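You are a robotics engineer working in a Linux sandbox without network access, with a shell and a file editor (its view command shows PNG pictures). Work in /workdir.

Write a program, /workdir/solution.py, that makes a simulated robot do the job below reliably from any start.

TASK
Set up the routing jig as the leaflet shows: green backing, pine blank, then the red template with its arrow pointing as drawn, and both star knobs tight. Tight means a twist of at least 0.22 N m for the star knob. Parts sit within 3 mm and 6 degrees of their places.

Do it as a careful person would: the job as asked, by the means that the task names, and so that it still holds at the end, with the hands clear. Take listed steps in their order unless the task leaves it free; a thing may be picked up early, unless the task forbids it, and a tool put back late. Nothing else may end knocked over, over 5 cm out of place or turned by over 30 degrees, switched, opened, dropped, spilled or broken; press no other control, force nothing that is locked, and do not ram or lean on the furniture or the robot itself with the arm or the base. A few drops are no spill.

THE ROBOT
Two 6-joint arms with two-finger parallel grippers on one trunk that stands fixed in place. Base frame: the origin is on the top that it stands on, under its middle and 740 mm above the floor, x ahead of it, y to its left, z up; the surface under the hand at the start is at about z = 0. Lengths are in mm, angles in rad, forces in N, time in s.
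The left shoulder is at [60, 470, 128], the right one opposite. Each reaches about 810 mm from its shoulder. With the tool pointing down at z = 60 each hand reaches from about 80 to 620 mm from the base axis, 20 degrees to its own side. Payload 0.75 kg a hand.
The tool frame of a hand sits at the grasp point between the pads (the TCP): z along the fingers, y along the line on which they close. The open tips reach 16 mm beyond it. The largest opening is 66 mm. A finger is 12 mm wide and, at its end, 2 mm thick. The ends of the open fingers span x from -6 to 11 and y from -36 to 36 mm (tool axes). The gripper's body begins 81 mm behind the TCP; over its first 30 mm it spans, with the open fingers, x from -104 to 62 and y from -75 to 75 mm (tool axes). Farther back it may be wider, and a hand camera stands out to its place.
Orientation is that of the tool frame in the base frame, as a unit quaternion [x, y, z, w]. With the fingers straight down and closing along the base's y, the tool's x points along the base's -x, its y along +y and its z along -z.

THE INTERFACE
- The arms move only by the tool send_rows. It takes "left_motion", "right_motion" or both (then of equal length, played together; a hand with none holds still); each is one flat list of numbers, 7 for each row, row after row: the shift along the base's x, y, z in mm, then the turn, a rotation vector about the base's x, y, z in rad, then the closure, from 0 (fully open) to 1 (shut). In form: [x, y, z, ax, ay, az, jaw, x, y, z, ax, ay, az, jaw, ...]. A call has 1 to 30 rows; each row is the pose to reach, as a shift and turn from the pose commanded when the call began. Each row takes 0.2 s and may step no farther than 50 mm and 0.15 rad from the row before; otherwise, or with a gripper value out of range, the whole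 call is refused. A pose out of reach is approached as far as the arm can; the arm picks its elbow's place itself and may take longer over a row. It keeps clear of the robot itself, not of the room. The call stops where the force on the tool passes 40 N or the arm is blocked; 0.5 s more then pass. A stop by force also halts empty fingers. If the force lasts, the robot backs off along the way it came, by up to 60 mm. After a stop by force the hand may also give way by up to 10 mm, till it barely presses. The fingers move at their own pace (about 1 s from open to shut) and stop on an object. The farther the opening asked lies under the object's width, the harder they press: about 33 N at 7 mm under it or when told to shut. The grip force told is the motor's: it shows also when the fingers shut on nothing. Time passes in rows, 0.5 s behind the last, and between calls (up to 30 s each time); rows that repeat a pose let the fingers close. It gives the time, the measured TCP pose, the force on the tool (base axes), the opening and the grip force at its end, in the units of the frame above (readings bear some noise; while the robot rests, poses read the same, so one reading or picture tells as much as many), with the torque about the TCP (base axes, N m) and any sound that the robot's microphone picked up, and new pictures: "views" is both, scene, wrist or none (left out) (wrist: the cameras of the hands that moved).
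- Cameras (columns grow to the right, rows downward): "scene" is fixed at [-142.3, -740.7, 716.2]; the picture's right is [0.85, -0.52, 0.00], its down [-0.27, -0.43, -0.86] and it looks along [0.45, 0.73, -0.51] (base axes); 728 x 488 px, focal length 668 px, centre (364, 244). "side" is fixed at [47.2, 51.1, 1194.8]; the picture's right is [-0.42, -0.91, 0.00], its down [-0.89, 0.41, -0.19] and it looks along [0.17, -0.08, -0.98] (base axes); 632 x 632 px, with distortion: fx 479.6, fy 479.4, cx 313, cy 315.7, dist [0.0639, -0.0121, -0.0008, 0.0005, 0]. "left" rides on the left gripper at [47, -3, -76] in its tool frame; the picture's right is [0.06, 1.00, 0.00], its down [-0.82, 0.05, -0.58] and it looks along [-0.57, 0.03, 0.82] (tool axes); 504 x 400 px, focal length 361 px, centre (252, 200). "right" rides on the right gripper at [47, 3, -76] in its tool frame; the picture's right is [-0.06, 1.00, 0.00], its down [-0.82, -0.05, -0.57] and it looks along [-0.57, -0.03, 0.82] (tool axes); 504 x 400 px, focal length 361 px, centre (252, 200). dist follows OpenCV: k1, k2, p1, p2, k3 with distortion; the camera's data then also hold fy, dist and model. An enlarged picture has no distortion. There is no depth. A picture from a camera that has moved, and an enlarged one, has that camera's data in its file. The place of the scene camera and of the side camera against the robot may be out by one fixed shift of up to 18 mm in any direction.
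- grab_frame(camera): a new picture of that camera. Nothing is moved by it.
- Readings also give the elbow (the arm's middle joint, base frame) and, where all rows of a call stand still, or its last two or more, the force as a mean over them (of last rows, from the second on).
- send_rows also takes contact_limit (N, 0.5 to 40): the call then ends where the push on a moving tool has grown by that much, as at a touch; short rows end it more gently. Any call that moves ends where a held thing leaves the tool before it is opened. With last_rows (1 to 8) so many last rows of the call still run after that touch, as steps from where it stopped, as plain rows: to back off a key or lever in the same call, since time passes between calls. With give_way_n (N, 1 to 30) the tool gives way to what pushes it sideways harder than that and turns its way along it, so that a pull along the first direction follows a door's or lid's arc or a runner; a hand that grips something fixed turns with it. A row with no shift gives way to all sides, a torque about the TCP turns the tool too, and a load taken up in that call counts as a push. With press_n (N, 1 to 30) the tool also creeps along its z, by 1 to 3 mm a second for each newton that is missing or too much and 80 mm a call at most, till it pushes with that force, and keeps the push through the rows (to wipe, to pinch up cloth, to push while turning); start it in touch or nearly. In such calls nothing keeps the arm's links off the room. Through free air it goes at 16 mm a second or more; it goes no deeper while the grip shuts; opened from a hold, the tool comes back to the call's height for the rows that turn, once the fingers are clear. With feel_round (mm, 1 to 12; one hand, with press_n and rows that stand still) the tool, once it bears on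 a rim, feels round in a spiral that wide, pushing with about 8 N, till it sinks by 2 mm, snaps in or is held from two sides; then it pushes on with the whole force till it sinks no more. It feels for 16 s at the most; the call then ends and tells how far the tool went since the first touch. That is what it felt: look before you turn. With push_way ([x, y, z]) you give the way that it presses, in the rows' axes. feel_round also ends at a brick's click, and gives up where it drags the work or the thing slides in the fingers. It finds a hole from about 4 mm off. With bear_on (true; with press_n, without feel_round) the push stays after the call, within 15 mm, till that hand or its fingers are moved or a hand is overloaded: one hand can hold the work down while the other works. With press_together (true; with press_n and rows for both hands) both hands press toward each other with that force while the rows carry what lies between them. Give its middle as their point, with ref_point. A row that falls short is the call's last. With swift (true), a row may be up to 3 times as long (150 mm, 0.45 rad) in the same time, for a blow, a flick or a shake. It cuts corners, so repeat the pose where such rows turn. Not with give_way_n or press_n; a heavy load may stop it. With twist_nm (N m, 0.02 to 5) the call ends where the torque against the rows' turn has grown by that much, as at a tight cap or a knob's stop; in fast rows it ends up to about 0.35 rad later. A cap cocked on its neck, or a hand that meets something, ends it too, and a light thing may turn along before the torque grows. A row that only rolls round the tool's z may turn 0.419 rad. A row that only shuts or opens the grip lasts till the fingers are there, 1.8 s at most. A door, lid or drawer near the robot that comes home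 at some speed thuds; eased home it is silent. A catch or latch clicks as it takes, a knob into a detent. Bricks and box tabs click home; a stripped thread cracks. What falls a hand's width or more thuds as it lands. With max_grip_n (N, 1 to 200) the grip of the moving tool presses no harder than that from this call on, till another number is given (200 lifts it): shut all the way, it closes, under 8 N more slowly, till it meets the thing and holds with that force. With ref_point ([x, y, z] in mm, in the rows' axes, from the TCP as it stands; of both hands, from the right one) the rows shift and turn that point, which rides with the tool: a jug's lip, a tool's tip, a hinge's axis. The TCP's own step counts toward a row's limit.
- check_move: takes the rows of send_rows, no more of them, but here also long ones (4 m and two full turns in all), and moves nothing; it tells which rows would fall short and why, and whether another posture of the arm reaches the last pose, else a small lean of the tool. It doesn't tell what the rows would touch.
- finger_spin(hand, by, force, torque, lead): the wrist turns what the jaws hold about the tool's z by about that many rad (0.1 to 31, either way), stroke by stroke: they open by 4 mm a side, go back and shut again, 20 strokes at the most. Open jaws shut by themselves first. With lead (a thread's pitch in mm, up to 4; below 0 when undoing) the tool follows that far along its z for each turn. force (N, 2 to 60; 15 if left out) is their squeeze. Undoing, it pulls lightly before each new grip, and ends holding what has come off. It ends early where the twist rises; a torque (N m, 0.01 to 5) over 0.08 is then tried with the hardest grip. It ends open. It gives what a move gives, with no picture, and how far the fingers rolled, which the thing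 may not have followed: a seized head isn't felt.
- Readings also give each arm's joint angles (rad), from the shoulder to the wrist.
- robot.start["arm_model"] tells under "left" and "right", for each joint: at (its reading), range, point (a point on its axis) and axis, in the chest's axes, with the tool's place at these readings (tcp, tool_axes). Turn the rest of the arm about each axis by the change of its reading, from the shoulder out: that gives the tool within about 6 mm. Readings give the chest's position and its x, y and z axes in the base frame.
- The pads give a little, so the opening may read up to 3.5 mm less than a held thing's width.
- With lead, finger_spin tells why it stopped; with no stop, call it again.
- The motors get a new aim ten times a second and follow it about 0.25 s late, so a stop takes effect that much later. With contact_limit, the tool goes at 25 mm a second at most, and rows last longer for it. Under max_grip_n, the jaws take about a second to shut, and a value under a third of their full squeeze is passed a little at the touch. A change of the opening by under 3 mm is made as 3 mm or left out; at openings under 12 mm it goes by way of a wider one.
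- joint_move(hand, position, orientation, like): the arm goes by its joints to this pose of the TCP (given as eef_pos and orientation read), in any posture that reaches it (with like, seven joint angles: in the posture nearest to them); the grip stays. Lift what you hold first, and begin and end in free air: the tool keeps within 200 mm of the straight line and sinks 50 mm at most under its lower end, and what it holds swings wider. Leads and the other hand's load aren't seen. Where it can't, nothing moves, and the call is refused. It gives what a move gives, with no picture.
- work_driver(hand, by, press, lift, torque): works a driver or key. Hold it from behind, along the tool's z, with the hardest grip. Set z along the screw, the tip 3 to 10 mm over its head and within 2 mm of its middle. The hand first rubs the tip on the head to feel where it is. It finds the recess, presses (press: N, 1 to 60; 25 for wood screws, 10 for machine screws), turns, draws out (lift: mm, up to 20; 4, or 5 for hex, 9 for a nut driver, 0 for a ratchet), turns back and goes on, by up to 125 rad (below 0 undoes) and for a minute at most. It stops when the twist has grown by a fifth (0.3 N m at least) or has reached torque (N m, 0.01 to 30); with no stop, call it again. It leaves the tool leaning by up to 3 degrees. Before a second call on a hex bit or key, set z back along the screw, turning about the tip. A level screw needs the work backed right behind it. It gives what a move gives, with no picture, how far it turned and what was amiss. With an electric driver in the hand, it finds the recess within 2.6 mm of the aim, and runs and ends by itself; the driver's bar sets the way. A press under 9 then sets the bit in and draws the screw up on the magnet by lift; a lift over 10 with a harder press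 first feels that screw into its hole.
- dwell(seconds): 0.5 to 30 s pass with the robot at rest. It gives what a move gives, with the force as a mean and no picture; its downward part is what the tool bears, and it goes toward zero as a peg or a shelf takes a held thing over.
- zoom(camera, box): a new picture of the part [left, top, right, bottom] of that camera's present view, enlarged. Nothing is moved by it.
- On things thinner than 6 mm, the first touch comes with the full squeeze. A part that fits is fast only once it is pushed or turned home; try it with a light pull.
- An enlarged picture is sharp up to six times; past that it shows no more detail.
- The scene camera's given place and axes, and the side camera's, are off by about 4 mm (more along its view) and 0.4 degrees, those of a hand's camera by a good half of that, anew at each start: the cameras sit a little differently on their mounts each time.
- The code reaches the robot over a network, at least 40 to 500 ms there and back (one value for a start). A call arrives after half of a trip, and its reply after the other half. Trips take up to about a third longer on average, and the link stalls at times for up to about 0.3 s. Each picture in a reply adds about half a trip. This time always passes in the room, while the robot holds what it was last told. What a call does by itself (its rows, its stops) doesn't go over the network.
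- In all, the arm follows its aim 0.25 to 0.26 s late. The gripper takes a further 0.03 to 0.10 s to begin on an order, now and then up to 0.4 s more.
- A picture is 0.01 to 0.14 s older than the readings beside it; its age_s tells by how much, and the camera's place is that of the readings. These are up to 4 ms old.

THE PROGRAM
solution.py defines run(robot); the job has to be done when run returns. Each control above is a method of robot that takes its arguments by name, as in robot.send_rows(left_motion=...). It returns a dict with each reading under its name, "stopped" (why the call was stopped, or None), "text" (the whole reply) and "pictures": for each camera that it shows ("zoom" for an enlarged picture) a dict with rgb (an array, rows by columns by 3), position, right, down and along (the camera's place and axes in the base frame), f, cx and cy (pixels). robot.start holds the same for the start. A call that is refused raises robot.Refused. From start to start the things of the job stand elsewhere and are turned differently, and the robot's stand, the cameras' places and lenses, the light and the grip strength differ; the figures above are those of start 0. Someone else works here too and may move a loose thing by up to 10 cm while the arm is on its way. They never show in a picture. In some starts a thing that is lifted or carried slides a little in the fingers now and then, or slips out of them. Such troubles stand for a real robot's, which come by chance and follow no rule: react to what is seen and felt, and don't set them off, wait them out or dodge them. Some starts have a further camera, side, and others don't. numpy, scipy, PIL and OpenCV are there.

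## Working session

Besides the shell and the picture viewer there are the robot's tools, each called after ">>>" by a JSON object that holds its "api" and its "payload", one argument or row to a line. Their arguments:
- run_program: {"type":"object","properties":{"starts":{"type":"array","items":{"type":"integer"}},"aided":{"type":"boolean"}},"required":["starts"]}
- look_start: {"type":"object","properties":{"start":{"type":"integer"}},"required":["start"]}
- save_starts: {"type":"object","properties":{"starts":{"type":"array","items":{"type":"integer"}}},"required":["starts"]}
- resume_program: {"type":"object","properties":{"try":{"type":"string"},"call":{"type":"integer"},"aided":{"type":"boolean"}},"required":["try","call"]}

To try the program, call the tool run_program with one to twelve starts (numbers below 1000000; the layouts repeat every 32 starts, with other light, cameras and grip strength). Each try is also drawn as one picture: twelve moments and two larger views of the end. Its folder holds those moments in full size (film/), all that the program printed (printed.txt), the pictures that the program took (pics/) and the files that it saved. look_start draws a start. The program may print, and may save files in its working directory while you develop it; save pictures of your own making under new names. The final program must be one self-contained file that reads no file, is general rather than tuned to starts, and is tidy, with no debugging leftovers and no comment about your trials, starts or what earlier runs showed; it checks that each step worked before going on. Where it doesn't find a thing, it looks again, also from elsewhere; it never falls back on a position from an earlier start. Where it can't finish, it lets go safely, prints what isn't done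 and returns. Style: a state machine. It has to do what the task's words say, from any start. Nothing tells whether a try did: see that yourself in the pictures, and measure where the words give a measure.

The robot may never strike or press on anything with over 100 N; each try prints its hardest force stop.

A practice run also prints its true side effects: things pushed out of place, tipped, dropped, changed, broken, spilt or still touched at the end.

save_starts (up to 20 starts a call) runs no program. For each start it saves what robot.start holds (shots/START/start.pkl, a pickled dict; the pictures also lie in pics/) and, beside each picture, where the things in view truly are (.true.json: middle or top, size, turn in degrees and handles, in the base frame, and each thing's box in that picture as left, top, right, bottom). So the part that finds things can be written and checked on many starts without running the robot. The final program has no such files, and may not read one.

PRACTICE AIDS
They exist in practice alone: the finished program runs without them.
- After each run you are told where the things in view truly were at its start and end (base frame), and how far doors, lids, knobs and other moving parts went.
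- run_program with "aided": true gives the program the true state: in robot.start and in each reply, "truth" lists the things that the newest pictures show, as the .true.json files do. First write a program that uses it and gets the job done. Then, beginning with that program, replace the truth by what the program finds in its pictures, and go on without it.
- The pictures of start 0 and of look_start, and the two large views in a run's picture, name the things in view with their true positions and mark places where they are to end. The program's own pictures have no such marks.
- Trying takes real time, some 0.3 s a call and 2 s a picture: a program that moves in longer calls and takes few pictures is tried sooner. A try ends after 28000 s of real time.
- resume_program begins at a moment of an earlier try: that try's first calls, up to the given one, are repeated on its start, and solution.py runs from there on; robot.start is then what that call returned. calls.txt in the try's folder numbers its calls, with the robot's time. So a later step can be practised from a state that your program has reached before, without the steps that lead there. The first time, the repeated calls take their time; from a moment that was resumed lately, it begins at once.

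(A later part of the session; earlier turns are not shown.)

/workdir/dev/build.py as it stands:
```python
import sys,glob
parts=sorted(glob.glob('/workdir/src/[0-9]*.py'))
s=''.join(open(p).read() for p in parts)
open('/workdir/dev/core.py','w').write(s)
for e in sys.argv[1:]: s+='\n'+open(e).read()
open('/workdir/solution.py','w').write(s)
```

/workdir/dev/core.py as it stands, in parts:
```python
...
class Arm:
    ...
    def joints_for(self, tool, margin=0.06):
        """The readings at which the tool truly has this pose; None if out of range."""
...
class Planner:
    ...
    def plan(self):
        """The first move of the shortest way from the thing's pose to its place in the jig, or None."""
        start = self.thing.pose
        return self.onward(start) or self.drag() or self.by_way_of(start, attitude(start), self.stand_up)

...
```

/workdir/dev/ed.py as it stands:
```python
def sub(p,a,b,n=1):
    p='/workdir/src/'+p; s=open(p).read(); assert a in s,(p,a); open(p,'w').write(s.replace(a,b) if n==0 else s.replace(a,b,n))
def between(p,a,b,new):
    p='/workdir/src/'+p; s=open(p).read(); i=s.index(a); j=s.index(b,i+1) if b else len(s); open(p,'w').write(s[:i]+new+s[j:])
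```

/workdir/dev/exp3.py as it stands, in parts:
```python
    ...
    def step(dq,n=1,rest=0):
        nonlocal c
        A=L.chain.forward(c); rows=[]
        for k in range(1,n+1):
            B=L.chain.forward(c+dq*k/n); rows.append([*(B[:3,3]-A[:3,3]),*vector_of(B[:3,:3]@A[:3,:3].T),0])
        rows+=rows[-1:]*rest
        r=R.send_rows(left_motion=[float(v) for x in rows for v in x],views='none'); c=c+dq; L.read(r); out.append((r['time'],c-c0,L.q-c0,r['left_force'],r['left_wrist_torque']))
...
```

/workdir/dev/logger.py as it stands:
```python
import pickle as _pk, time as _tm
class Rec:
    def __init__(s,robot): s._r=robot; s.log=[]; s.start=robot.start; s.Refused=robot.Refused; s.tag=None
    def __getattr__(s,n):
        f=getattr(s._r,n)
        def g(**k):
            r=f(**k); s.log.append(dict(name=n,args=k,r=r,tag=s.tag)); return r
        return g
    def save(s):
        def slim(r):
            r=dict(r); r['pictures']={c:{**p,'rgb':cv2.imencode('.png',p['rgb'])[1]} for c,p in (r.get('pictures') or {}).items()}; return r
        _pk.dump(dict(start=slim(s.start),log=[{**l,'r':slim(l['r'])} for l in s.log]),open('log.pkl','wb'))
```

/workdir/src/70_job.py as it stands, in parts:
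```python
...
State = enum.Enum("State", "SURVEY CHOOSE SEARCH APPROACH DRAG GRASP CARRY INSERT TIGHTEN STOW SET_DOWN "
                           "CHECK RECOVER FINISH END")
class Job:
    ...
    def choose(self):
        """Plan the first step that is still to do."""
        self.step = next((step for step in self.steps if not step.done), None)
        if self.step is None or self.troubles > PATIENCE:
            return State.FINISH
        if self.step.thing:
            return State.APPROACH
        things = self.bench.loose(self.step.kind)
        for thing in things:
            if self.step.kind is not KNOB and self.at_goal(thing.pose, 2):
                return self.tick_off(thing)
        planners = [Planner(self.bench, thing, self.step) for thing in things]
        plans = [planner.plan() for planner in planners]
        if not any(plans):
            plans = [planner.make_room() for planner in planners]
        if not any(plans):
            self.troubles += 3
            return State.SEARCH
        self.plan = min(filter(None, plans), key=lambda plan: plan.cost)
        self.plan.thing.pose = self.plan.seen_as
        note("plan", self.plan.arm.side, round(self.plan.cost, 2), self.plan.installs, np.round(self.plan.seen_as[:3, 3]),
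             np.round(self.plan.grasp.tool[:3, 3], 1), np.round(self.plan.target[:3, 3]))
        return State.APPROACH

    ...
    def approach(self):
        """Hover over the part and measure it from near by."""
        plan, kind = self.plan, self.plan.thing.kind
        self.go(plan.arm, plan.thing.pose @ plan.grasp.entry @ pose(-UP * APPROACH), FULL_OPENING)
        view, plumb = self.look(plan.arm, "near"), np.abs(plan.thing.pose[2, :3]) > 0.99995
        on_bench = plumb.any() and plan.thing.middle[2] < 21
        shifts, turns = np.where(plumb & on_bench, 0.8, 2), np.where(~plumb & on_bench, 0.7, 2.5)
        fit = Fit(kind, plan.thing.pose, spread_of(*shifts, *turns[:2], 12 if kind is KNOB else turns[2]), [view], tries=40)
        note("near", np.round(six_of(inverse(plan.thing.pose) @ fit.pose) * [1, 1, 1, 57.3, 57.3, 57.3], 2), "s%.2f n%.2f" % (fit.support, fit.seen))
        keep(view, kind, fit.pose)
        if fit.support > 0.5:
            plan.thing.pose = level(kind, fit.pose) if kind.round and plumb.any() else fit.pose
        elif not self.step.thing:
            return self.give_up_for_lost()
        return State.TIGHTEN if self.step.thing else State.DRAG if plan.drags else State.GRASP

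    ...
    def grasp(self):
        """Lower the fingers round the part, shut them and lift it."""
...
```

View /workdir/tmp/show.png

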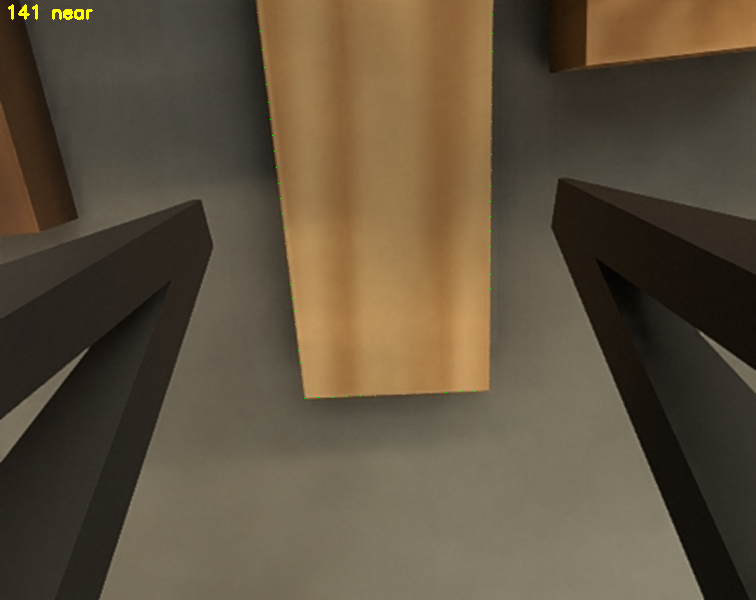

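```bash
cd /workdir; cat > tmp/e1.py <<'E'
from ed import *
sub('70_job.py','''        return State.TIGHTEN if self.step.thing else State.DRAG if plan.drags else State.GRASP''','''        if self.step.thing:
            return State.TIGHTEN
        if plan.arm.joints_for(plan.thing.pose @ plan.grasp.entry, 0.0) is None:
            self.troubles += 1
            return State.CHOOSE
        return State.DRAG if plan.drags else State.GRASP''')
E
PYTHONPATH=dev python3 tmp/e1.py; python3 dev/build.py dev/logger.py dev/devrun.py; mv dev/inject.off dev/inject; cat dev/inject
```

```text
0.3 3
```

>>> {"api": "run_program", "payload": {
  "starts": [115,116,119,121,123,124,125,127,130,135,141,146]
}}

```text
start 115: the program ran to its end; ended at 980 s after 556 calls; force stops 0; side effects: none; picture: runs/032_start115/film.png
truly, at the start (base frame, mm): aluminum fence middle [213.0, 125.0, 23.0], turned -129.0 degrees; fiberboard backing middle [244.0, 521.0, 6.0], turned 170.0 degrees; pine blank middle [422.0, -124.0, 10.0], turned -4.0 degrees; arrow template middle [374.0, 382.0, 16.0], turned 2.0 degrees; stop peg middle [214.0, 230.0, 20.0], turned -162.0 degrees; spacer collar middle [448.0, 140.0, 5.0], turned -164.0 degrees; stop peg middle [468.0, -5.0, 20.0], turned -23.0 degrees; spacer collar middle [257.0, 172.0, 5.0], turned -177.0 degrees; star knob middle [213.0, 394.0, 12.0], turned -145.0 degrees; star knob middle [115.0, 202.0, 12.0], turned -94.0 degrees; thumb nut middle [374.0, -451.0, 149.0], turned -90.0 degrees; lantern roof middle [328.0, -405.0, 165.0], turned -90.0 degrees; thumb nut middle [282.0, -359.0, 149.0], turned -90.0 degrees; lantern frame middle [328.0, -405.0, 76.0], turned -90.0 degrees; lantern leaflet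 middle [592.0, -555.0, 133.0], turned -90.0 degrees; scrap tray middle [358.0, -640.0, 13.0], turned -90.0 degrees
truly, at the end (base frame, mm): aluminum fence middle [376.0, 195.0, 25.0], turned -90.0 degrees; fiberboard backing middle [338.0, 195.0, 24.0], turned 90.0 degrees; pine blank middle [336.0, 195.0, 39.0], turned 90.0 degrees; arrow template middle [337.0, 195.0, 53.0], turned -90.0 degrees; stop peg middle [303.0, 240.0, 24.0], turned 166.0 degrees; spacer collar middle [338.0, 274.0, 62.0], turned -51.0 degrees; stop peg middle [303.0, 150.0, 24.0], turned 123.0 degrees; spacer collar middle [338.0, 116.0, 62.0], turned -57.0 degrees; star knob middle [338.0, 275.0, 79.0], turned -42.0 degrees; star knob middle [338.0, 116.0, 79.0], turned 13.0 degrees; thumb nut middle [282.0, -359.0, 149.0], turned -90.0 degrees; lantern roof middle [328.0, -405.0, 165.0], turned -90.0 degrees; thumb nut middle [374.0, -451.0, 149.0], turned -90.0 degrees; lantern frame middle [328.0, -405.0, 76.0], turned -90.0 degrees; cracked pane middle [358.0, -233.0, 67.0], turned 0.0 degrees; template rest middle [374.0, 382.0, 6.0], turned 2.0 degrees
Stopped: injected drop
The fence is not in its place.
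Stopped: injected drop
Stopped: injected drop
The jig is set up.

start 116: the program ran to its end; ended at 1341 s after 591 calls; force stops 0; side effects: none; picture: runs/032_start116/film.png
truly, at the start (base frame, mm): aluminum fence middle [373.0, -30.0, 27.0], turned -3.0 degrees; fiberboard backing middle [385.0, 476.0, 6.0], turned 18.0 degrees; pine blank middle [388.0, -146.0, 10.0], turned 4.0 degrees; arrow template middle [378.0, 378.0, 16.0], turned -3.0 degrees; stop peg middle [122.0, 80.0, 20.0], turned 42.0 degrees; spacer collar middle [444.0, 315.0, 5.0], turned -71.0 degrees; stop peg middle [207.0, 109.0, 20.0], turned -111.0 degrees; spacer collar middle [212.0, 346.0, 5.0], turned -11.0 degrees; star knob middle [447.0, 165.0, 12.0], turned -91.0 degrees; star knob middle [217.0, 229.0, 12.0], turned 118.0 degrees; peg holder middle [374.0, -7.0, 10.0], turned -93.0 degrees; cracked pane middle [358.0, -233.0, 67.0], turned 0.0 degrees; pane stand middle [358.0, -230.0, 15.0], turned 0.0 degrees; template rest middle [378.0, 378.0, 6.0], turned -3.0 degrees; routing jig leaflet middle [592.0, 195.0, 133.0], turned -90.0 degrees; amber pane middle [328.0, -359.0, 78.0], turned -180.0 degrees
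truly, at the end (base frame, mm): aluminum fence middle [377.0, 195.0, 25.0], turned -90.0 degrees; fiberboard backing middle [338.0, 196.0, 24.0], turned -91.0 degrees; pine blank middle [337.0, 195.0, 39.0], turned 90.0 degrees; arrow template middle [337.0, 195.0, 53.0], turned -90.0 degrees; stop peg middle [303.0, 240.0, 24.0], turned -30.0 degrees; spacer collar middle [337.0, 274.0, 62.0], turned 24.0 degrees; stop peg middle [303.0, 150.0, 24.0], turned 124.0 degrees; spacer collar middle [337.0, 116.0, 62.0], turned 53.0 degrees; star knob middle [338.0, 116.0, 79.0], turned 79.0 degrees; star knob middle [338.0, 275.0, 79.0], turned -102.0 degrees; thumb nut middle [282.0, -359.0, 149.0], turned -90.0 degrees; lantern roof middle [328.0, -405.0, 165.0], turned -90.0 degrees; thumb nut middle [374.0, -451.0, 149.0], turned -90.0 degrees; amber pane middle [282.0, -405.0, 78.0], turned -90.0 degrees; amber pane middle [328.0, -359.0, 78.0], turned -180.0 degrees; lantern frame middle [328.0, -405.0, 76.0], turned -90.0 degrees
Stopped: something blocks the hand
Stopped: injected drop
Stopped: injected drop
Stopped: stopped in row 4 (right hand): the held thing left the tool; the commanded pose is now the measured one
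Stopped: injected drop
The jig is set up.

start 119: the program ran to its end; ended at 892 s after 405 calls; force stops 0; side effects: none; picture: runs/032_start119/film.png
truly, at the start (base frame, mm): aluminum fence middle [140.0, 158.0, 18.0], turned 51.0 degrees; fiberboard backing middle [338.0, 496.0, 6.0], turned -17.0 degrees; pine blank middle [360.0, -110.0, 10.0], turned 8.0 degrees; arrow template middle [255.0, 375.0, 16.0], turned 11.0 degrees; stop peg middle [438.0, 116.0, 20.0], turned -171.0 degrees; spacer collar middle [215.0, 26.0, 5.0], turned 139.0 degrees; stop peg middle [232.0, 169.0, 20.0], turned -167.0 degrees; spacer collar middle [174.0, 93.0, 5.0], turned 90.0 degrees; star knob middle [437.0, 251.0, 12.0], turned -177.0 degrees; star knob middle [197.0, -41.0, 12.0], turned -42.0 degrees; thumb nut middle [374.0, -451.0, 149.0], turned -90.0 degrees; lantern roof middle [328.0, -405.0, 165.0], turned -90.0 degrees; amber pane middle [328.0, -451.0, 78.0], turned 0.0 degrees; thumb nut middle [282.0, -359.0, 149.0], turned -90.0 degrees; amber pane middle [328.0, -359.0, 78.0], turned -180.0 degrees; amber pane middle [282.0, -405.0, 78.0], turned -90.0 degrees
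truly, at the end (base frame, mm): aluminum fence middle [377.0, 195.0, 25.0], turned 90.0 degrees; fiberboard backing middle [337.0, 195.0, 24.0], turned -90.0 degrees; pine blank middle [338.0, 194.0, 39.0], turned -90.0 degrees; arrow template middle [338.0, 195.0, 53.0], turned -90.0 degrees; stop peg middle [303.0, 150.0, 24.0], turned -166.0 degrees; spacer collar middle [338.0, 116.0, 62.0], turned 158.0 degrees; stop peg middle [303.0, 240.0, 24.0], turned -164.0 degrees; spacer collar middle [338.0, 274.0, 62.0], turned 128.0 degrees; star knob middle [338.0, 116.0, 79.0], turned 140.0 degrees; star knob middle [338.0, 275.0, 79.0], turned 142.0 degrees; thumb nut middle [282.0, -359.0, 149.0], turned -90.0 degrees; lantern roof middle [328.0, -405.0, 165.0], turned -90.0 degrees; thumb nut middle [374.0, -451.0, 149.0], turned -90.0 degrees; amber pane middle [328.0, -359.0, 78.0], turned -180.0 degrees; amber pane middle [282.0, -405.0, 78.0], turned -90.0 degrees; amber pane middle [328.0, -451.0, 78.0], turned 0.0 degrees
Stopped: injected drop
The right peg is not in its place.
The jig is set up.

start 121: the program ran to its end; ended at 952 s after 470 calls; force stops 0; side effects: none; picture: runs/032_start121/film.png
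truly, at the start (base frame, mm): aluminum fence middle [457.0, -114.0, 18.0], turned -94.0 degrees; fiberboard backing middle [432.0, 500.0, 6.0], turned 174.0 degrees; pine blank middle [330.0, -109.0, 10.0], turned 6.0 degrees; arrow template middle [280.0, 419.0, 16.0], turned 1.0 degrees; stop peg middle [159.0, 69.0, 20.0], turned 17.0 degrees; spacer collar middle [439.0, 329.0, 5.0], turned 51.0 degrees; stop peg middle [434.0, 235.0, 20.0], turned 57.0 degrees; spacer collar middle [167.0, 313.0, 5.0], turned -153.0 degrees; star knob middle [205.0, 217.0, 12.0], turned 153.0 degrees; star knob middle [98.0, 214.0, 12.0], turned -102.0 degrees; template rest middle [280.0, 419.0, 6.0], turned 1.0 degrees; cracked pane middle [358.0, -233.0, 67.0], turned 0.0 degrees; peg holder middle [348.0, -10.0, 10.0], turned -90.0 degrees; thumb nut middle [282.0, -359.0, 149.0], turned -90.0 degrees; pane stand middle [358.0, -230.0, 15.0], turned 0.0 degrees; amber pane middle [328.0, -359.0, 78.0], turned -180.0 degrees
truly, at the end (base frame, mm): aluminum fence middle [377.0, 195.0, 25.0], turned -90.0 degrees; fiberboard backing middle [337.0, 194.0, 24.0], turned 90.0 degrees; pine blank middle [337.0, 194.0, 39.0], turned 90.0 degrees; arrow template middle [338.0, 195.0, 53.0], turned -90.0 degrees; stop peg middle [303.0, 150.0, 24.0], turned 31.0 degrees; spacer collar middle [337.0, 274.0, 62.0], turned -22.0 degrees; stop peg middle [303.0, 240.0, 24.0], turned 15.0 degrees; spacer collar middle [338.0, 116.0, 62.0], turned 142.0 degrees; star knob middle [338.0, 275.0, 79.0], turned -45.0 degrees; star knob middle [338.0, 116.0, 79.0], turned 19.0 degrees; thumb nut middle [282.0, -359.0, 149.0], turned -90.0 degrees; lantern roof middle [328.0, -405.0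, 165.0], turned -90.0 degrees; thumb nut middle [374.0, -451.0, 149.0], turned -90.0 degrees; amber pane middle [282.0, -405.0, 78.0], turned -90.0 degrees; amber pane middle [328.0, -359.0, 78.0], turned -180.0 degrees; lantern frame middle [328.0, -405.0, 76.0], turned -90.0 degrees
Stopped: stopped in row 13 (right hand): the held thing left the tool; the commanded pose is now the measured one
Stopped: stopped in row 4 (left hand): the held thing left the tool; the commanded pose is now the measured one
Stopped: injected drop
Stopped: injected drop
Stopped: injected drop
The jig is set up.

start 123: the program ran to its end; ended at 602 s after 273 calls; force stops 0; side effects: none; picture: runs/032_start123/film.png
truly, at the start (base frame, mm): aluminum fence middle [173.0, -3.0, 18.0], turned -46.0 degrees; fiberboard backing middle [379.0, 490.0, 6.0], turned 140.0 degrees; pine blank middle [380.0, -122.0, 10.0], turned -12.0 degrees; arrow template middle [348.0, 375.0, 16.0], turned -2.0 degrees; stop peg middle [362.0, 43.0, 20.0], turned -19.0 degrees; spacer collar middle [447.0, 308.0, 5.0], turned -146.0 degrees; stop peg middle [150.0, 263.0, 20.0], turned 141.0 degrees; spacer collar middle [439.0, 250.0, 5.0], turned -151.0 degrees; star knob middle [197.0, 237.0, 12.0], turned -120.0 degrees; star knob middle [140.0, 154.0, 12.0], turned -148.0 degrees; thumb nut middle [374.0, -451.0, 149.0], turned -90.0 degrees; lantern roof middle [328.0, -405.0, 165.0], turned -90.0 degrees; thumb nut middle [282.0, -359.0, 149.0], turned -90.0 degrees; amber pane middle [328.0, -359.0, 78.0], turned -180.0 degrees; amber pane middle [282.0, -405.0, 78.0], turned -90.0 degrees; lantern frame middle [328.0, -405.0, 76.0], turned -90.0 degrees
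truly, at the end (base frame, mm): aluminum fence middle [377.0, 195.0, 25.0], turned -90.0 degrees; fiberboard backing middle [379.0, 490.0, 6.0], turned 140.0 degrees; pine blank middle [380.0, -122.0, 10.0], turned -12.0 degrees; arrow template middle [348.0, 375.0, 16.0], turned -2.0 degrees; stop peg middle [395.0, 60.0, 6.0], turned 78.0 degrees; spacer collar middle [447.0, 308.0, 5.0], turned -146.0 degrees; stop peg middle [303.0, 240.0, 24.0], turned 161.0 degrees; spacer collar middle [439.0, 250.0, 5.0], turned -151.0 degrees; star knob middle [197.0, 237.0, 12.0], turned -120.0 degrees; star knob middle [140.0, 154.0, 12.0], turned -148.0 degrees; thumb nut middle [282.0, -359.0, 149.0], turned -90.0 degrees; lantern roof middle [328.0, -405.0, 165.0], turned -90.0 degrees; thumb nut middle [374.0, -451.0, 149.0], turned -90.0 degrees; amber pane middle [328.0, -359.0, 78.0], turned -180.0 degrees; amber pane middle [282.0, -405.0, 78.0], turned -90.0 degrees; lantern frame middle [328.0, -405.0, 76.0], turned -90.0 degrees
Stopped: injected drop
Not done: right peg, backing, blank, template, left collar, right collar, left knob, right knob

start 124: the program ran to its end; ended at 866 s after 439 calls; force stops 0; side effects: none; picture: runs/032_start124/film.png
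truly, at the start (base frame, mm): aluminum fence middle [359.0, -25.0, 27.0], turned 7.0 degrees; fiberboard backing middle [397.0, 499.0, 6.0], turned -30.0 degrees; pine blank middle [507.0, -164.0, 10.0], turned -144.0 degrees; arrow template middle [348.0, 378.0, 16.0], turned 0.0 degrees; stop peg middle [177.0, 178.0, 20.0], turned -180.0 degrees; spacer collar middle [465.0, 379.0, 5.0], turned 79.0 degrees; stop peg middle [159.0, 270.0, 20.0], turned 114.0 degrees; spacer collar middle [460.0, 194.0, 5.0], turned -169.0 degrees; star knob middle [201.0, 383.0, 12.0], turned 77.0 degrees; star knob middle [120.0, 128.0, 12.0], turned -46.0 degrees; peg holder middle [356.0, -2.0, 10.0], turned -83.0 degrees; cracked pane middle [358.0, -233.0, 67.0], turned 0.0 degrees; template rest middle [348.0, 378.0, 6.0], turned 0.0 degrees; pane stand middle [358.0, -230.0, 15.0], turned 0.0 degrees; thumb nut middle [282.0, -359.0, 149.0], turned -90.0 degrees; routing jig leaflet middle [592.0, 195.0, 133.0], turned -90.0 degrees
truly, at the end (base frame, mm): aluminum fence middle [376.0, 195.0, 25.0], turned 90.0 degrees; fiberboard backing middle [338.0, 195.0, 24.0], turned -90.0 degrees; pine blank middle [337.0, 196.0, 39.0], turned -90.0 degrees; arrow template middle [338.0, 195.0, 53.0], turned -90.0 degrees; stop peg middle [303.0, 240.0, 24.0], turned 165.0 degrees; spacer collar middle [338.0, 116.0, 62.0], turned -169.0 degrees; stop peg middle [303.0, 150.0, 24.0], turned 128.0 degrees; spacer collar middle [338.0, 275.0, 62.0], turned -67.0 degrees; star knob middle [338.0, 275.0, 79.0], turned -158.0 degrees; star knob middle [338.0, 115.0, 79.0], turned 76.0 degrees; thumb nut middle [282.0, -359.0, 149.0], turned -90.0 degrees; lantern roof middle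 [328.0, -405.0, 165.0], turned -90.0 degrees; thumb nut middle [374.0, -451.0, 149.0], turned -90.0 degrees; amber pane middle [328.0, -359.0, 78.0], turned -180.0 degrees; lantern frame middle [328.0, -405.0, 76.0], turned -90.0 degrees; cracked pane middle [358.0, -233.0, 67.0], turned 0.0 degrees
Stopped: injected drop
Stopped: injected drop
Stopped: injected drop
The jig is set up.

start 125: the program ran to its end; ended at 685 s after 390 calls; force stops 0; side effects: none; picture: runs/032_start125/film.png
truly, at the start (base frame, mm): aluminum fence middle [415.0, 8.0, 27.0], turned -100.0 degrees; fiberboard backing middle [346.0, 547.0, 6.0], turned 12.0 degrees; pine blank middle [206.0, 67.0, 10.0], turned 13.0 degrees; arrow template middle [383.0, 457.0, 16.0], turned -2.0 degrees; stop peg middle [294.0, 216.0, 20.0], turned 156.0 degrees; spacer collar middle [225.0, 451.0, 5.0], turned 26.0 degrees; stop peg middle [257.0, 292.0, 20.0], turned 69.0 degrees; spacer collar middle [475.0, 375.0, 5.0], turned 50.0 degrees; star knob middle [198.0, 373.0, 12.0], turned -102.0 degrees; star knob middle [296.0, -42.0, 12.0], turned 3.0 degrees; lantern roof middle [378.0, -355.0, 165.0], turned -90.0 degrees; amber pane middle [378.0, -401.0, 78.0], turned 0.0 degrees; lantern frame middle [378.0, -355.0, 76.0], turned -90.0 degrees; scrap tray middle [408.0, -590.0, 13.0], turned -90.0 degrees; lantern leaflet middle [642.0, -505.0, 133.0], turned -90.0 degrees; template rest middle [383.0, 457.0, 6.0], turned -2.0 degrees
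truly, at the end (base frame, mm): aluminum fence middle [427.0, 245.0, 25.0], turned -90.0 degrees; fiberboard backing middle [388.0, 246.0, 24.0], turned -90.0 degrees; pine blank middle [387.0, 246.0, 40.0], turned -90.0 degrees; arrow template middle [452.0, 373.0, 18.0], turned -21.0 degrees; stop peg middle [353.0, 200.0, 24.0], turned 149.0 degrees; spacer collar middle [225.0, 451.0, 5.0], turned 26.0 degrees; stop peg middle [353.0, 290.0, 24.0], turned 124.0 degrees; spacer collar middle [579.0, 584.0, 5.0], turned -104.0 degrees; star knob middle [198.0, 373.0, 12.0], turned -102.0 degrees; star knob middle [296.0, -42.0, 12.0], turned 3.0 degrees; thumb nut middle [332.0, -309.0, 149.0], turned -90.0 degrees; lantern roof middle [378.0, -355.0, 165.0], turned -90.0 degrees; thumb nut middle [424.0, -401.0, 149.0], turned -90.0 degrees; amber pane middle [332.0, -355.0, 78.0], turned -90.0 degrees; lantern frame middle [378.0, -355.0, 76.0], turned -90.0 degrees; template rest middle [383.0, 457.0, 6.0], turned -2.0 degrees
Stopped: injected drop
Stopped: injected drop
Not done: template, left collar, right collar, left knob, right knob

start 127: the program ran to its end; ended at 995 s after 595 calls; force stops 0; side effects: none; picture: runs/032_start127/film.png
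truly, at the start (base frame, mm): aluminum fence middle [122.0, 155.0, 18.0], turned -2.0 degrees; fiberboard backing middle [382.0, 537.0, 6.0], turned -10.0 degrees; pine blank middle [378.0, -123.0, 10.0], turned 163.0 degrees; arrow template middle [345.0, 385.0, 16.0], turned -5.0 degrees; stop peg middle [324.0, 58.0, 20.0], turned 29.0 degrees; spacer collar middle [222.0, 72.0, 5.0], turned -71.0 degrees; stop peg middle [107.0, -24.0, 20.0], turned -178.0 degrees; spacer collar middle [169.0, 362.0, 5.0], turned 2.0 degrees; star knob middle [239.0, 245.0, 12.0], turned 28.0 degrees; star knob middle [163.0, 232.0, 12.0], turned -178.0 degrees; peg holder middle [348.0, -10.0, 10.0], turned -90.0 degrees; cracked pane middle [358.0, -233.0, 67.0], turned 0.0 degrees; pane stand middle [358.0, -230.0, 15.0], turned 0.0 degrees; template rest middle [345.0, 385.0, 6.0], turned -5.0 degrees; amber pane middle [328.0, -359.0, 78.0], turned -180.0 degrees; routing jig leaflet middle [591.0, 185.0, 133.0], turned -88.0 degrees
truly, at the end (base frame, mm): aluminum fence middle [377.0, 195.0, 25.0], turned 90.0 degrees; fiberboard backing middle [338.0, 196.0, 24.0], turned -89.0 degrees; pine blank middle [337.0, 194.0, 39.0], turned 90.0 degrees; arrow template middle [338.0, 195.0, 53.0], turned -90.0 degrees; stop peg middle [303.0, 240.0, 24.0], turned -13.0 degrees; spacer collar middle [338.0, 274.0, 62.0], turned -61.0 degrees; stop peg middle [303.0, 150.0, 24.0], turned 44.0 degrees; spacer collar middle [338.0, 116.0, 62.0], turned 43.0 degrees; star knob middle [338.0, 275.0, 79.0], turned 151.0 degrees; star knob middle [338.0, 116.0, 79.0], turned 139.0 degrees; thumb nut middle [282.0, -359.0, 149.0], turned -90.0 degrees; lantern roof middle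 [328.0, -405.0, 165.0], turned -90.0 degrees; thumb nut middle [374.0, -451.0, 149.0], turned -90.0 degrees; amber pane middle [282.0, -405.0, 78.0], turned -90.0 degrees; amber pane middle [328.0, -359.0, 78.0], turned -180.0 degrees; lantern frame middle [328.0, -405.0, 76.0], turned -90.0 degrees
Stopped: stopped in row 4 (left hand): the held thing left the tool; the commanded pose is now the measured one
Stopped: injected drop
Stopped: injected drop
Stopped: stopped in row 4 (left hand): the held thing left the tool; the commanded pose is now the measured one
Stopped: injected drop
The jig is set up.

start 130: the program ran to its end; ended at 1454 s after 800 calls; force stops 1, the hardest at 49 N; side effects: none; picture: runs/032_start130/film.png
truly, at the start (base frame, mm): aluminum fence middle [125.0, 116.0, 18.0], turned 43.0 degrees; fiberboard backing middle [485.0, 483.0, 6.0], turned -176.0 degrees; pine blank middle [304.0, -133.0, 10.0], turned 5.0 degrees; arrow template middle [381.0, 373.0, 16.0], turned -5.0 degrees; stop peg middle [230.0, -19.0, 20.0], turned 171.0 degrees; spacer collar middle [153.0, 380.0, 5.0], turned -130.0 degrees; stop peg middle [408.0, -83.0, 20.0], turned 63.0 degrees; spacer collar middle [190.0, -45.0, 5.0], turned 105.0 degrees; star knob middle [462.0, 200.0, 12.0], turned -8.0 degrees; star knob middle [123.0, -7.0, 12.0], turned 163.0 degrees; cracked pane middle [358.0, -233.0, 67.0], turned 0.0 degrees; pane stand middle [358.0, -230.0, 15.0], turned 0.0 degrees; peg holder middle [348.0, -10.0, 10.0], turned -90.0 degrees; lantern roof middle [328.0, -405.0, 165.0], turned -90.0 degrees; amber pane middle [282.0, -405.0, 78.0], turned -90.0 degrees; template rest middle [381.0, 373.0, 6.0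], turned -5.0 degrees
truly, at the end (base frame, mm): aluminum fence middle [377.0, 195.0, 25.0], turned 90.0 degrees; fiberboard backing middle [338.0, 196.0, 24.0], turned 90.0 degrees; pine blank middle [337.0, 195.0, 40.0], turned -90.0 degrees; arrow template middle [338.0, 196.0, 53.0], turned -90.0 degrees; stop peg middle [303.0, 150.0, 24.0], turned -171.0 degrees; spacer collar middle [337.0, 116.0, 62.0], turned -172.0 degrees; stop peg middle [303.0, 240.0, 24.0], turned 113.0 degrees; spacer collar middle [338.0, 274.0, 62.0], turned 91.0 degrees; star knob middle [338.0, 275.0, 79.0], turned 80.0 degrees; star knob middle [191.0, 169.0, 16.0], turned 179.0 degrees; thumb nut middle [282.0, -359.0, 149.0], turned -90.0 degrees; lantern roof middle [328.0, -405.0, 165.0], turned -90.0 degrees; thumb nut middle [374.0, -451.0, 149.0], turned -90.0 degrees; amber pane middle [282.0, -405.0, 78.0], turned -90.0 degrees; lantern frame middle [328.0, -405.0, 76.0], turned -90.0 degrees; cracked pane middle [358.0, -233.0, 67.0], turned 0.0 degrees
Stopped: injected drop
Stopped: stopped in row 11 (left hand): the held thing left the tool; the commanded pose is now the measured one
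The fence is not in its place.
The fence is not in its place.
The fence is not in its place.
Stopped: stopped in row 6 (left hand): the held thing left the tool; the commanded pose is now the measured one
Stopped: stopped in row 7 (left hand): the held thing left the tool; the commanded pose is now the measured one
Stopped: injected drop
Stopped: injected drop
Stopped: stopped in row 4 (left hand): the force on the tool passed its limit at 49 N (the readings are from after the stop); the commanded pose is now the measured one
Not done: right knob

start 135: the program ran to its end; ended at 1073 s after 558 calls; force stops 0; side effects: none; picture: runs/032_start135/film.png
truly, at the start (base frame, mm): aluminum fence middle [196.0, 154.0, 21.0], turned -19.0 degrees; fiberboard backing middle [302.0, 496.0, 6.0], turned 163.0 degrees; pine blank middle [364.0, -133.0, 10.0], turned 1.0 degrees; arrow template middle [309.0, 391.0, 16.0], turned -2.0 degrees; stop peg middle [148.0, -46.0, 20.0], turned 113.0 degrees; spacer collar middle [97.0, 1.0, 5.0], turned 172.0 degrees; stop peg middle [444.0, 267.0, 6.0], turned 89.0 degrees; spacer collar middle [118.0, 159.0, 5.0], turned 120.0 degrees; star knob middle [200.0, 2.0, 12.0], turned 164.0 degrees; star knob middle [439.0, 84.0, 12.0], turned -95.0 degrees; peg holder middle [348.0, -10.0, 10.0], turned -90.0 degrees; template rest middle [309.0, 391.0, 6.0], turned -2.0 degrees; cracked pane middle [358.0, -233.0, 67.0], turned 0.0 degrees; pane stand middle [358.0, -230.0, 15.0], turned 0.0 degrees; routing jig leaflet middle [592.0, 160.0, 133.0], turned -91.0 degrees; thumb nut middle [282.0, -359.0, 149.0], turned -90.0 degrees
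truly, at the end (base frame, mm): aluminum fence middle [377.0, 195.0, 25.0], turned -90.0 degrees; fiberboard backing middle [337.0, 194.0, 24.0], turned 90.0 degrees; pine blank middle [339.0, 194.0, 39.0], turned -90.0 degrees; arrow template middle [338.0, 195.0, 53.0], turned -90.0 degrees; stop peg middle [303.0, 240.0, 24.0], turned 26.0 degrees; spacer collar middle [338.0, 115.0, 62.0], turned -68.0 degrees; stop peg middle [303.0, 150.0, 24.0], turned 60.0 degrees; spacer collar middle [337.0, 274.0, 62.0], turned 126.0 degrees; star knob middle [338.0, 275.0, 79.0], turned -37.0 degrees; star knob middle [338.0, 116.0, 79.0], turned -39.0 degrees; thumb nut middle [282.0, -359.0, 149.0], turned -90.0 degrees; lantern roof middle [328.0, -405.0, 165.0], turned -90.0 degrees; thumb nut middle [374.0, -451.0, 149.0], turned -90.0 degrees; lantern frame middle [328.0, -405.0, 76.0], turned -90.0 degrees; cracked pane middle [358.0, -233.0, 67.0], turned 0.0 degrees; template rest middle [309.0, 391.0, 6.0], turned -2.0 degrees
Stopped: injected drop
Stopped: injected drop
Stopped: injected drop
The jig is set up.

start 141: the program ran to its end; ended at 866 s after 468 calls; force stops 0; side effects: none; picture: runs/032_start141/film.png
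truly, at the start (base frame, mm): aluminum fence middle [473.0, -21.0, 18.0], turned -90.0 degrees; fiberboard backing middle [377.0, 502.0, 6.0], turned 1.0 degrees; pine blank middle [221.0, -112.0, 10.0], turned 0.0 degrees; arrow template middle [290.0, 403.0, 16.0], turned -1.0 degrees; stop peg middle [336.0, -92.0, 20.0], turned 77.0 degrees; spacer collar middle [419.0, 363.0, 5.0], turned 101.0 degrees; stop peg middle [443.0, 132.0, 20.0], turned -104.0 degrees; spacer collar middle [241.0, 158.0, 5.0], turned -148.0 degrees; star knob middle [189.0, 116.0, 12.0], turned -91.0 degrees; star knob middle [178.0, 204.0, 12.0], turned 73.0 degrees; peg holder middle [348.0, -10.0, 10.0], turned -90.0 degrees; cracked pane middle [358.0, -233.0, 67.0], turned 0.0 degrees; pane stand middle [358.0, -230.0, 15.0], turned 0.0 degrees; thumb nut middle [282.0, -359.0, 149.0], turned -90.0 degrees; routing jig leaflet middle [592.0, 195.0, 133.0], turned -90.0 degrees; amber pane middle [328.0, -359.0, 78.0], turned -180.0 degrees
truly, at the end (base frame, mm): aluminum fence middle [376.0, 195.0, 25.0], turned -90.0 degrees; fiberboard backing middle [338.0, 194.0, 24.0], turned -91.0 degrees; pine blank middle [338.0, 195.0, 39.0], turned 90.0 degrees; arrow template middle [338.0, 196.0, 53.0], turned -90.0 degrees; stop peg middle [303.0, 150.0, 24.0], turned -89.0 degrees; spacer collar middle [338.0, 275.0, 62.0], turned 104.0 degrees; stop peg middle [303.0, 240.0, 24.0], turned -150.0 degrees; spacer collar middle [338.0, 116.0, 62.0], turned -173.0 degrees; star knob middle [338.0, 274.0, 79.0], turned 85.0 degrees; star knob middle [338.0, 115.0, 79.0], turned -164.0 degrees; thumb nut middle [282.0, -359.0, 149.0], turned -90.0 degrees; lantern roof middle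 [328.0, -405.0, 165.0], turned -90.0 degrees; thumb nut middle [374.0, -451.0, 149.0], turned -90.0 degrees; amber pane middle [282.0, -405.0, 78.0], turned -90.0 degrees; amber pane middle [328.0, -359.0, 78.0], turned -180.0 degrees; lantern frame middle [328.0, -405.0, 76.0], turned -90.0 degrees
Stopped: injected drop
Stopped: injected drop
Stopped: injected drop
The jig is set up.

start 146: the program ran to its end; ended at 957 s after 495 calls; force stops 0; side effects: none; picture: runs/032_start146/film.png
truly, at the start (base frame, mm): aluminum fence middle [152.0, 176.0, 18.0], turned 0.0 degrees; fiberboard backing middle [264.0, 493.0, 6.0], turned 47.0 degrees; pine blank middle [268.0, -105.0, 10.0], turned -2.0 degrees; arrow template middle [338.0, 365.0, 16.0], turned 3.0 degrees; stop peg middle [151.0, 115.0, 20.0], turned -6.0 degrees; spacer collar middle [420.0, 300.0, 5.0], turned 101.0 degrees; stop peg middle [103.0, 128.0, 20.0], turned 19.0 degrees; spacer collar middle [198.0, 42.0, 5.0], turned -24.0 degrees; star knob middle [228.0, 245.0, 12.0], turned -70.0 degrees; star knob middle [141.0, 304.0, 12.0], turned 158.0 degrees; thumb nut middle [374.0, -451.0, 149.0], turned -90.0 degrees; lantern roof middle [328.0, -405.0, 165.0], turned -90.0 degrees; thumb nut middle [282.0, -359.0, 149.0], turned -90.0 degrees; amber pane middle [328.0, -359.0, 78.0], turned -180.0 degrees; amber pane middle [282.0, -405.0, 78.0], turned -90.0 degrees; lantern frame middle [328.0, -405.0, 76.0], turned -90.0 degrees
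truly, at the end (base frame, mm): aluminum fence middle [376.0, 195.0, 25.0], turned -90.0 degrees; fiberboard backing middle [337.0, 195.0, 24.0], turned 90.0 degrees; pine blank middle [337.0, 195.0, 39.0], turned 90.0 degrees; arrow template middle [338.0, 194.0, 53.0], turned -90.0 degrees; stop peg middle [303.0, 150.0, 24.0], turned 117.0 degrees; spacer collar middle [338.0, 115.0, 62.0], turned -114.0 degrees; stop peg middle [303.0, 240.0, 24.0], turned -71.0 degrees; spacer collar middle [338.0, 274.0, 62.0], turned 37.0 degrees; star knob middle [338.0, 275.0, 79.0], turned 78.0 degrees; star knob middle [338.0, 116.0, 79.0], turned -47.0 degrees; thumb nut middle [282.0, -359.0, 149.0], turned -90.0 degrees; lantern roof middle [328.0, -405.0, 165.0], turned -90.0 degrees; thumb nut middle [374.0, -451.0, 149.0], turned -90.0 degrees; amber pane middle [282.0, -405.0, 78.0], turned -90.0 degrees; amber pane middle [328.0, -359.0, 78.0], turned -180.0 degrees; lantern frame middle [328.0, -405.0, 76.0], turned -90.0 degrees
Stopped: injected drop
Stopped: injected drop
Stopped: injected drop
The jig is set up.
```

```bash
cd /workdir; cat > dev/c.sh <<'E'
# only the lines with troubles
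python3 /workdir/dev/brief.py "$@" | sed 's/ p([0-2]\.[0-9] -\?[0-2]\.[0-9] [0-4]° s\(0\.[7-9].\|1.00\))//g; s/!!out of reach!! RECOVER/OOR/g; s/ !!injected drop!! RECOVER//g; s/!!stopped in row [0-9]* (\(left\|right\) hand): the held thing left[^!]*!! RECOVER/SLIP/g; s/ \[[lr][0-9.]*\]//g; s/ SET_DOWN/ set/g; s/ held([^)]*)//g; s/ pull\.\.\.\.\.\.\( 0\.[0-6].\)*\.$/ ok/; s/\.[0-9]*\([ >]\)/\1/g' | grep "^==\|SEARCH\|!!\|STOW" | cut -c1-${W:-330}
E
W=700 sh dev/c.sh 032_start123 032_start125 032_start130 032_start116
```

```text
== 032_start123
 126 left peg: near(s0 0.2) INJ[375  87 100] SEARCH <peg 391 61 6 90> near(s0 0.3) r6 p(1 6 3° s0.65) p(0 0 1° s0.65)
 207 right peg: SEARCH <tem 341 375 16 0> <bac 371 491 6 0> <bla 377 -120 9 0> <col 433 251 5 0> <kno 191 236 12 0> <peg 391 62 6 90> SEARCH <tem 342 375 16 0> <bac 371 491 6 0> <bla 376 -120 9 0> <col 441 309 5 0> <kno 191 236 12 0> <peg 392 62 6 90> SEARCH <tem 342 375 16 0> <bac 372 491 6 0> <bla 377 -119 9 0> <col 434 251 5 0> <kno 135 154 12 0> <peg 391 61 6 90> SEARCH <tem 342 375 17 0> <bac 372 491 6 0> <bla 377 -120 9 0> <col 434 251 5 0> <kno 192 237 12 0> <peg 391 61 6 90> SEARCH <tem 342 376 17 0> <bac 371 491 6 0> <bla 376 -120 9 0> <col 440 309 5 0> <kno 135 154 12 0> <peg 391 62 6 90> FINISH
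== 032_start125
 172 right peg: near(s0 0.8) INJ[290 214 131] SEARCH <peg 267 201 6 90> near(s0 0.8) set near(s0 0.9) r-3
 319 template: INJ[399 331 132] SEARCH <tem 444 375 17 33> SEARCH <col 217 452 5 0> <kno 290 -39 12 0> <tem 444 376 18 33> SEARCH <col 217 453 5 0> <kno 289 -39 12 0> <tem 444 375 16 33> SEARCH <col 572 587 5 0> <kno 289 -39 12 0> <tem 444 375 16 33> SEARCH <col 572 587 5 0> <kno 289 -39 12 0> <tem 445 375 16 33> SEARCH <col 217 453 5 0> <kno 191 375 12 0> <tem 445 375 17 33> FINISH
== 032_start130
  80 fence: INJ[260 134 125] SEARCH <fen 224 139 12 90> set set SLIP p(0 0 0° s0.00) p(1 -0 0° s0.00) SEARCH <tem 381 374 16 0> <bac 484 486 6 0> <bla 305 -130 9 0> <peg 409 -80 20 0> <col 153 381 5 0> <kno 124 -6 12 0> <fen 461 200 10 91> set near(s0 3.2) set near(s0 1.1) r-1 p(1 2 1° s0.16) p(3 -0 1° s0.08) SEARCH <fen 368 192 25 0> r-1 p(0 -1 1° s0.14) p(4 0 2° s0.20) SEARCH <fen 384 200 38 176> set set near(s0 3.1) r-0
 680 right peg: near(s0 2.4) SEARCH <tem 381 374 15 0> <bac 484 485 6 0> <bla 305 -130 9 0> <col 153 381 5 0> <kno 486 201 12 0> <peg 231 -17 23 0> near(s0 3.8) r-0
 967 left collar: SLIP SEARCH <col 186 -21 5 0> r0
1039 right collar: SLIP SEARCH <col 247 268 5 0> r-0
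1108 left knob: set INJ[248 134  86] SEARCH <kno 141 125 11 179> set ok
1291 right knob: INJ[174 172  57] SEARCH <kno 118 170 10 180> set !!stopped in row 4 (left hand): the force on the tool passed its!! RECOVER SEARCH <kno 191 170 16 91> FINISH
== 032_start116
  99 fence: r5 !!something blocks the hand!! RECOVER r6 r1
 244 left peg: near(s0 1.0) INJ[273 183  92] SEARCH <peg 241 137 6 90> r-0 p(1 5 1° s0.84) p(0 1 2° s0.64)
 528 backing: INJ[385 481 133] SEARCH <bac 380 477 3 0> r21
 629 blank: SLIP SEARCH <bla 395 -144 9 4> set r5
 899 right collar: INJ[251 277  79] SEARCH <col 243 310 12 88> set near(s0 1.8) set r2
```

```bash
cd /workdir/dev; python3 show.py 032_start130 | tr ')' '\n' | grep -v "'at', \[\]" | head -40 | tr '\n' ' '; grep -n "STOPPED" -B22 ../runs/032_start130/out.txt | tail -24 | grep -v "^.*held" | cut -c1-150
```

```text
[(23, 'low', [] , (25, 'low', [] , (27, 'low', [] , (29, 'low', [] , (43, 'near', ['fence'] , (53, 'lifted', ['fence'] , (65, 'near', ['fence'] , (72, 'lifted', ['fence'] , (74, 'hover', ['fence'] , (81, 'near', ['fence'] , (87, 'lifted', ['fence'] , (89, 'hover', ['fence'] , (95, 'near', ['fence'] , (102, 'lifted', ['fence'] , (108, 'placed', ['fence'] , (112, 'at', ['fence'] , (156, 'near', ['fence'] , (163, 'lifted', ['fence'] , (165, 'hover', ['fence'] , (172, 'near', ['fence'] , (180, 'lifted', ['fence'] , (183, 'hover', ['fence'] , (191, 'near', ['fence'] , (199, 'lifted', ['fence'] , (201, 'hover', ['fence'] , (207, 'down', ['fence'] , (211, 'placed', ['fence'] , (215, 'at', ['fence'] , (221, 'near', ['fence'] , (229, 'lifted', ['fence'] , (231, 'hover', ['fence'] , (240, 'down', ['fence'] , (244, 'placed', ['fence'] , (248, 'at', ['fence'] , (254, 'near', ['fence'] , (263, 'lifted', ['fence'] , (265, 'hover', ['fence'] ,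 (274, 'near', ['fence'] , (277, 'near', ['fence'] , (289, 'lifted', ['fence'] --
771-STATE CARRY right knob t 1348.1
772-   call 755
773-STATE SET_DOWN right knob t 1353.0
774-   call 756
778-align 1 [-0.06  0.2  -1.08] 0.26 [-0.  1. -0.]
779-set [-0.04  0.11  0.33] [ 1. -2.  8.]
780-STATE CHOOSE right knob t 1359.5
781-   call 761
782-plan left 10.33 False [190. 182.  18.] [ 9.8  0.  -1. ] [150. 190.  24.]
783-STATE APPROACH right knob t 1359.5
784-   call 761
785-route -2.9 2
786-near [-1.    2.81  2.21 -1.28 -0.27  7.08] s0.94 n1.00
787-STATE GRASP right knob t 1366.2
788-   call 763
789-align 0 [ 1.07  0.22 -3.2 ] 1.12 [ 1.  1. -1.]
790:STOPPED stopped in row 4 (left hand): the force on the tool passed its limit at 49 N (the readings are from after the stop); the commanded pose is
```

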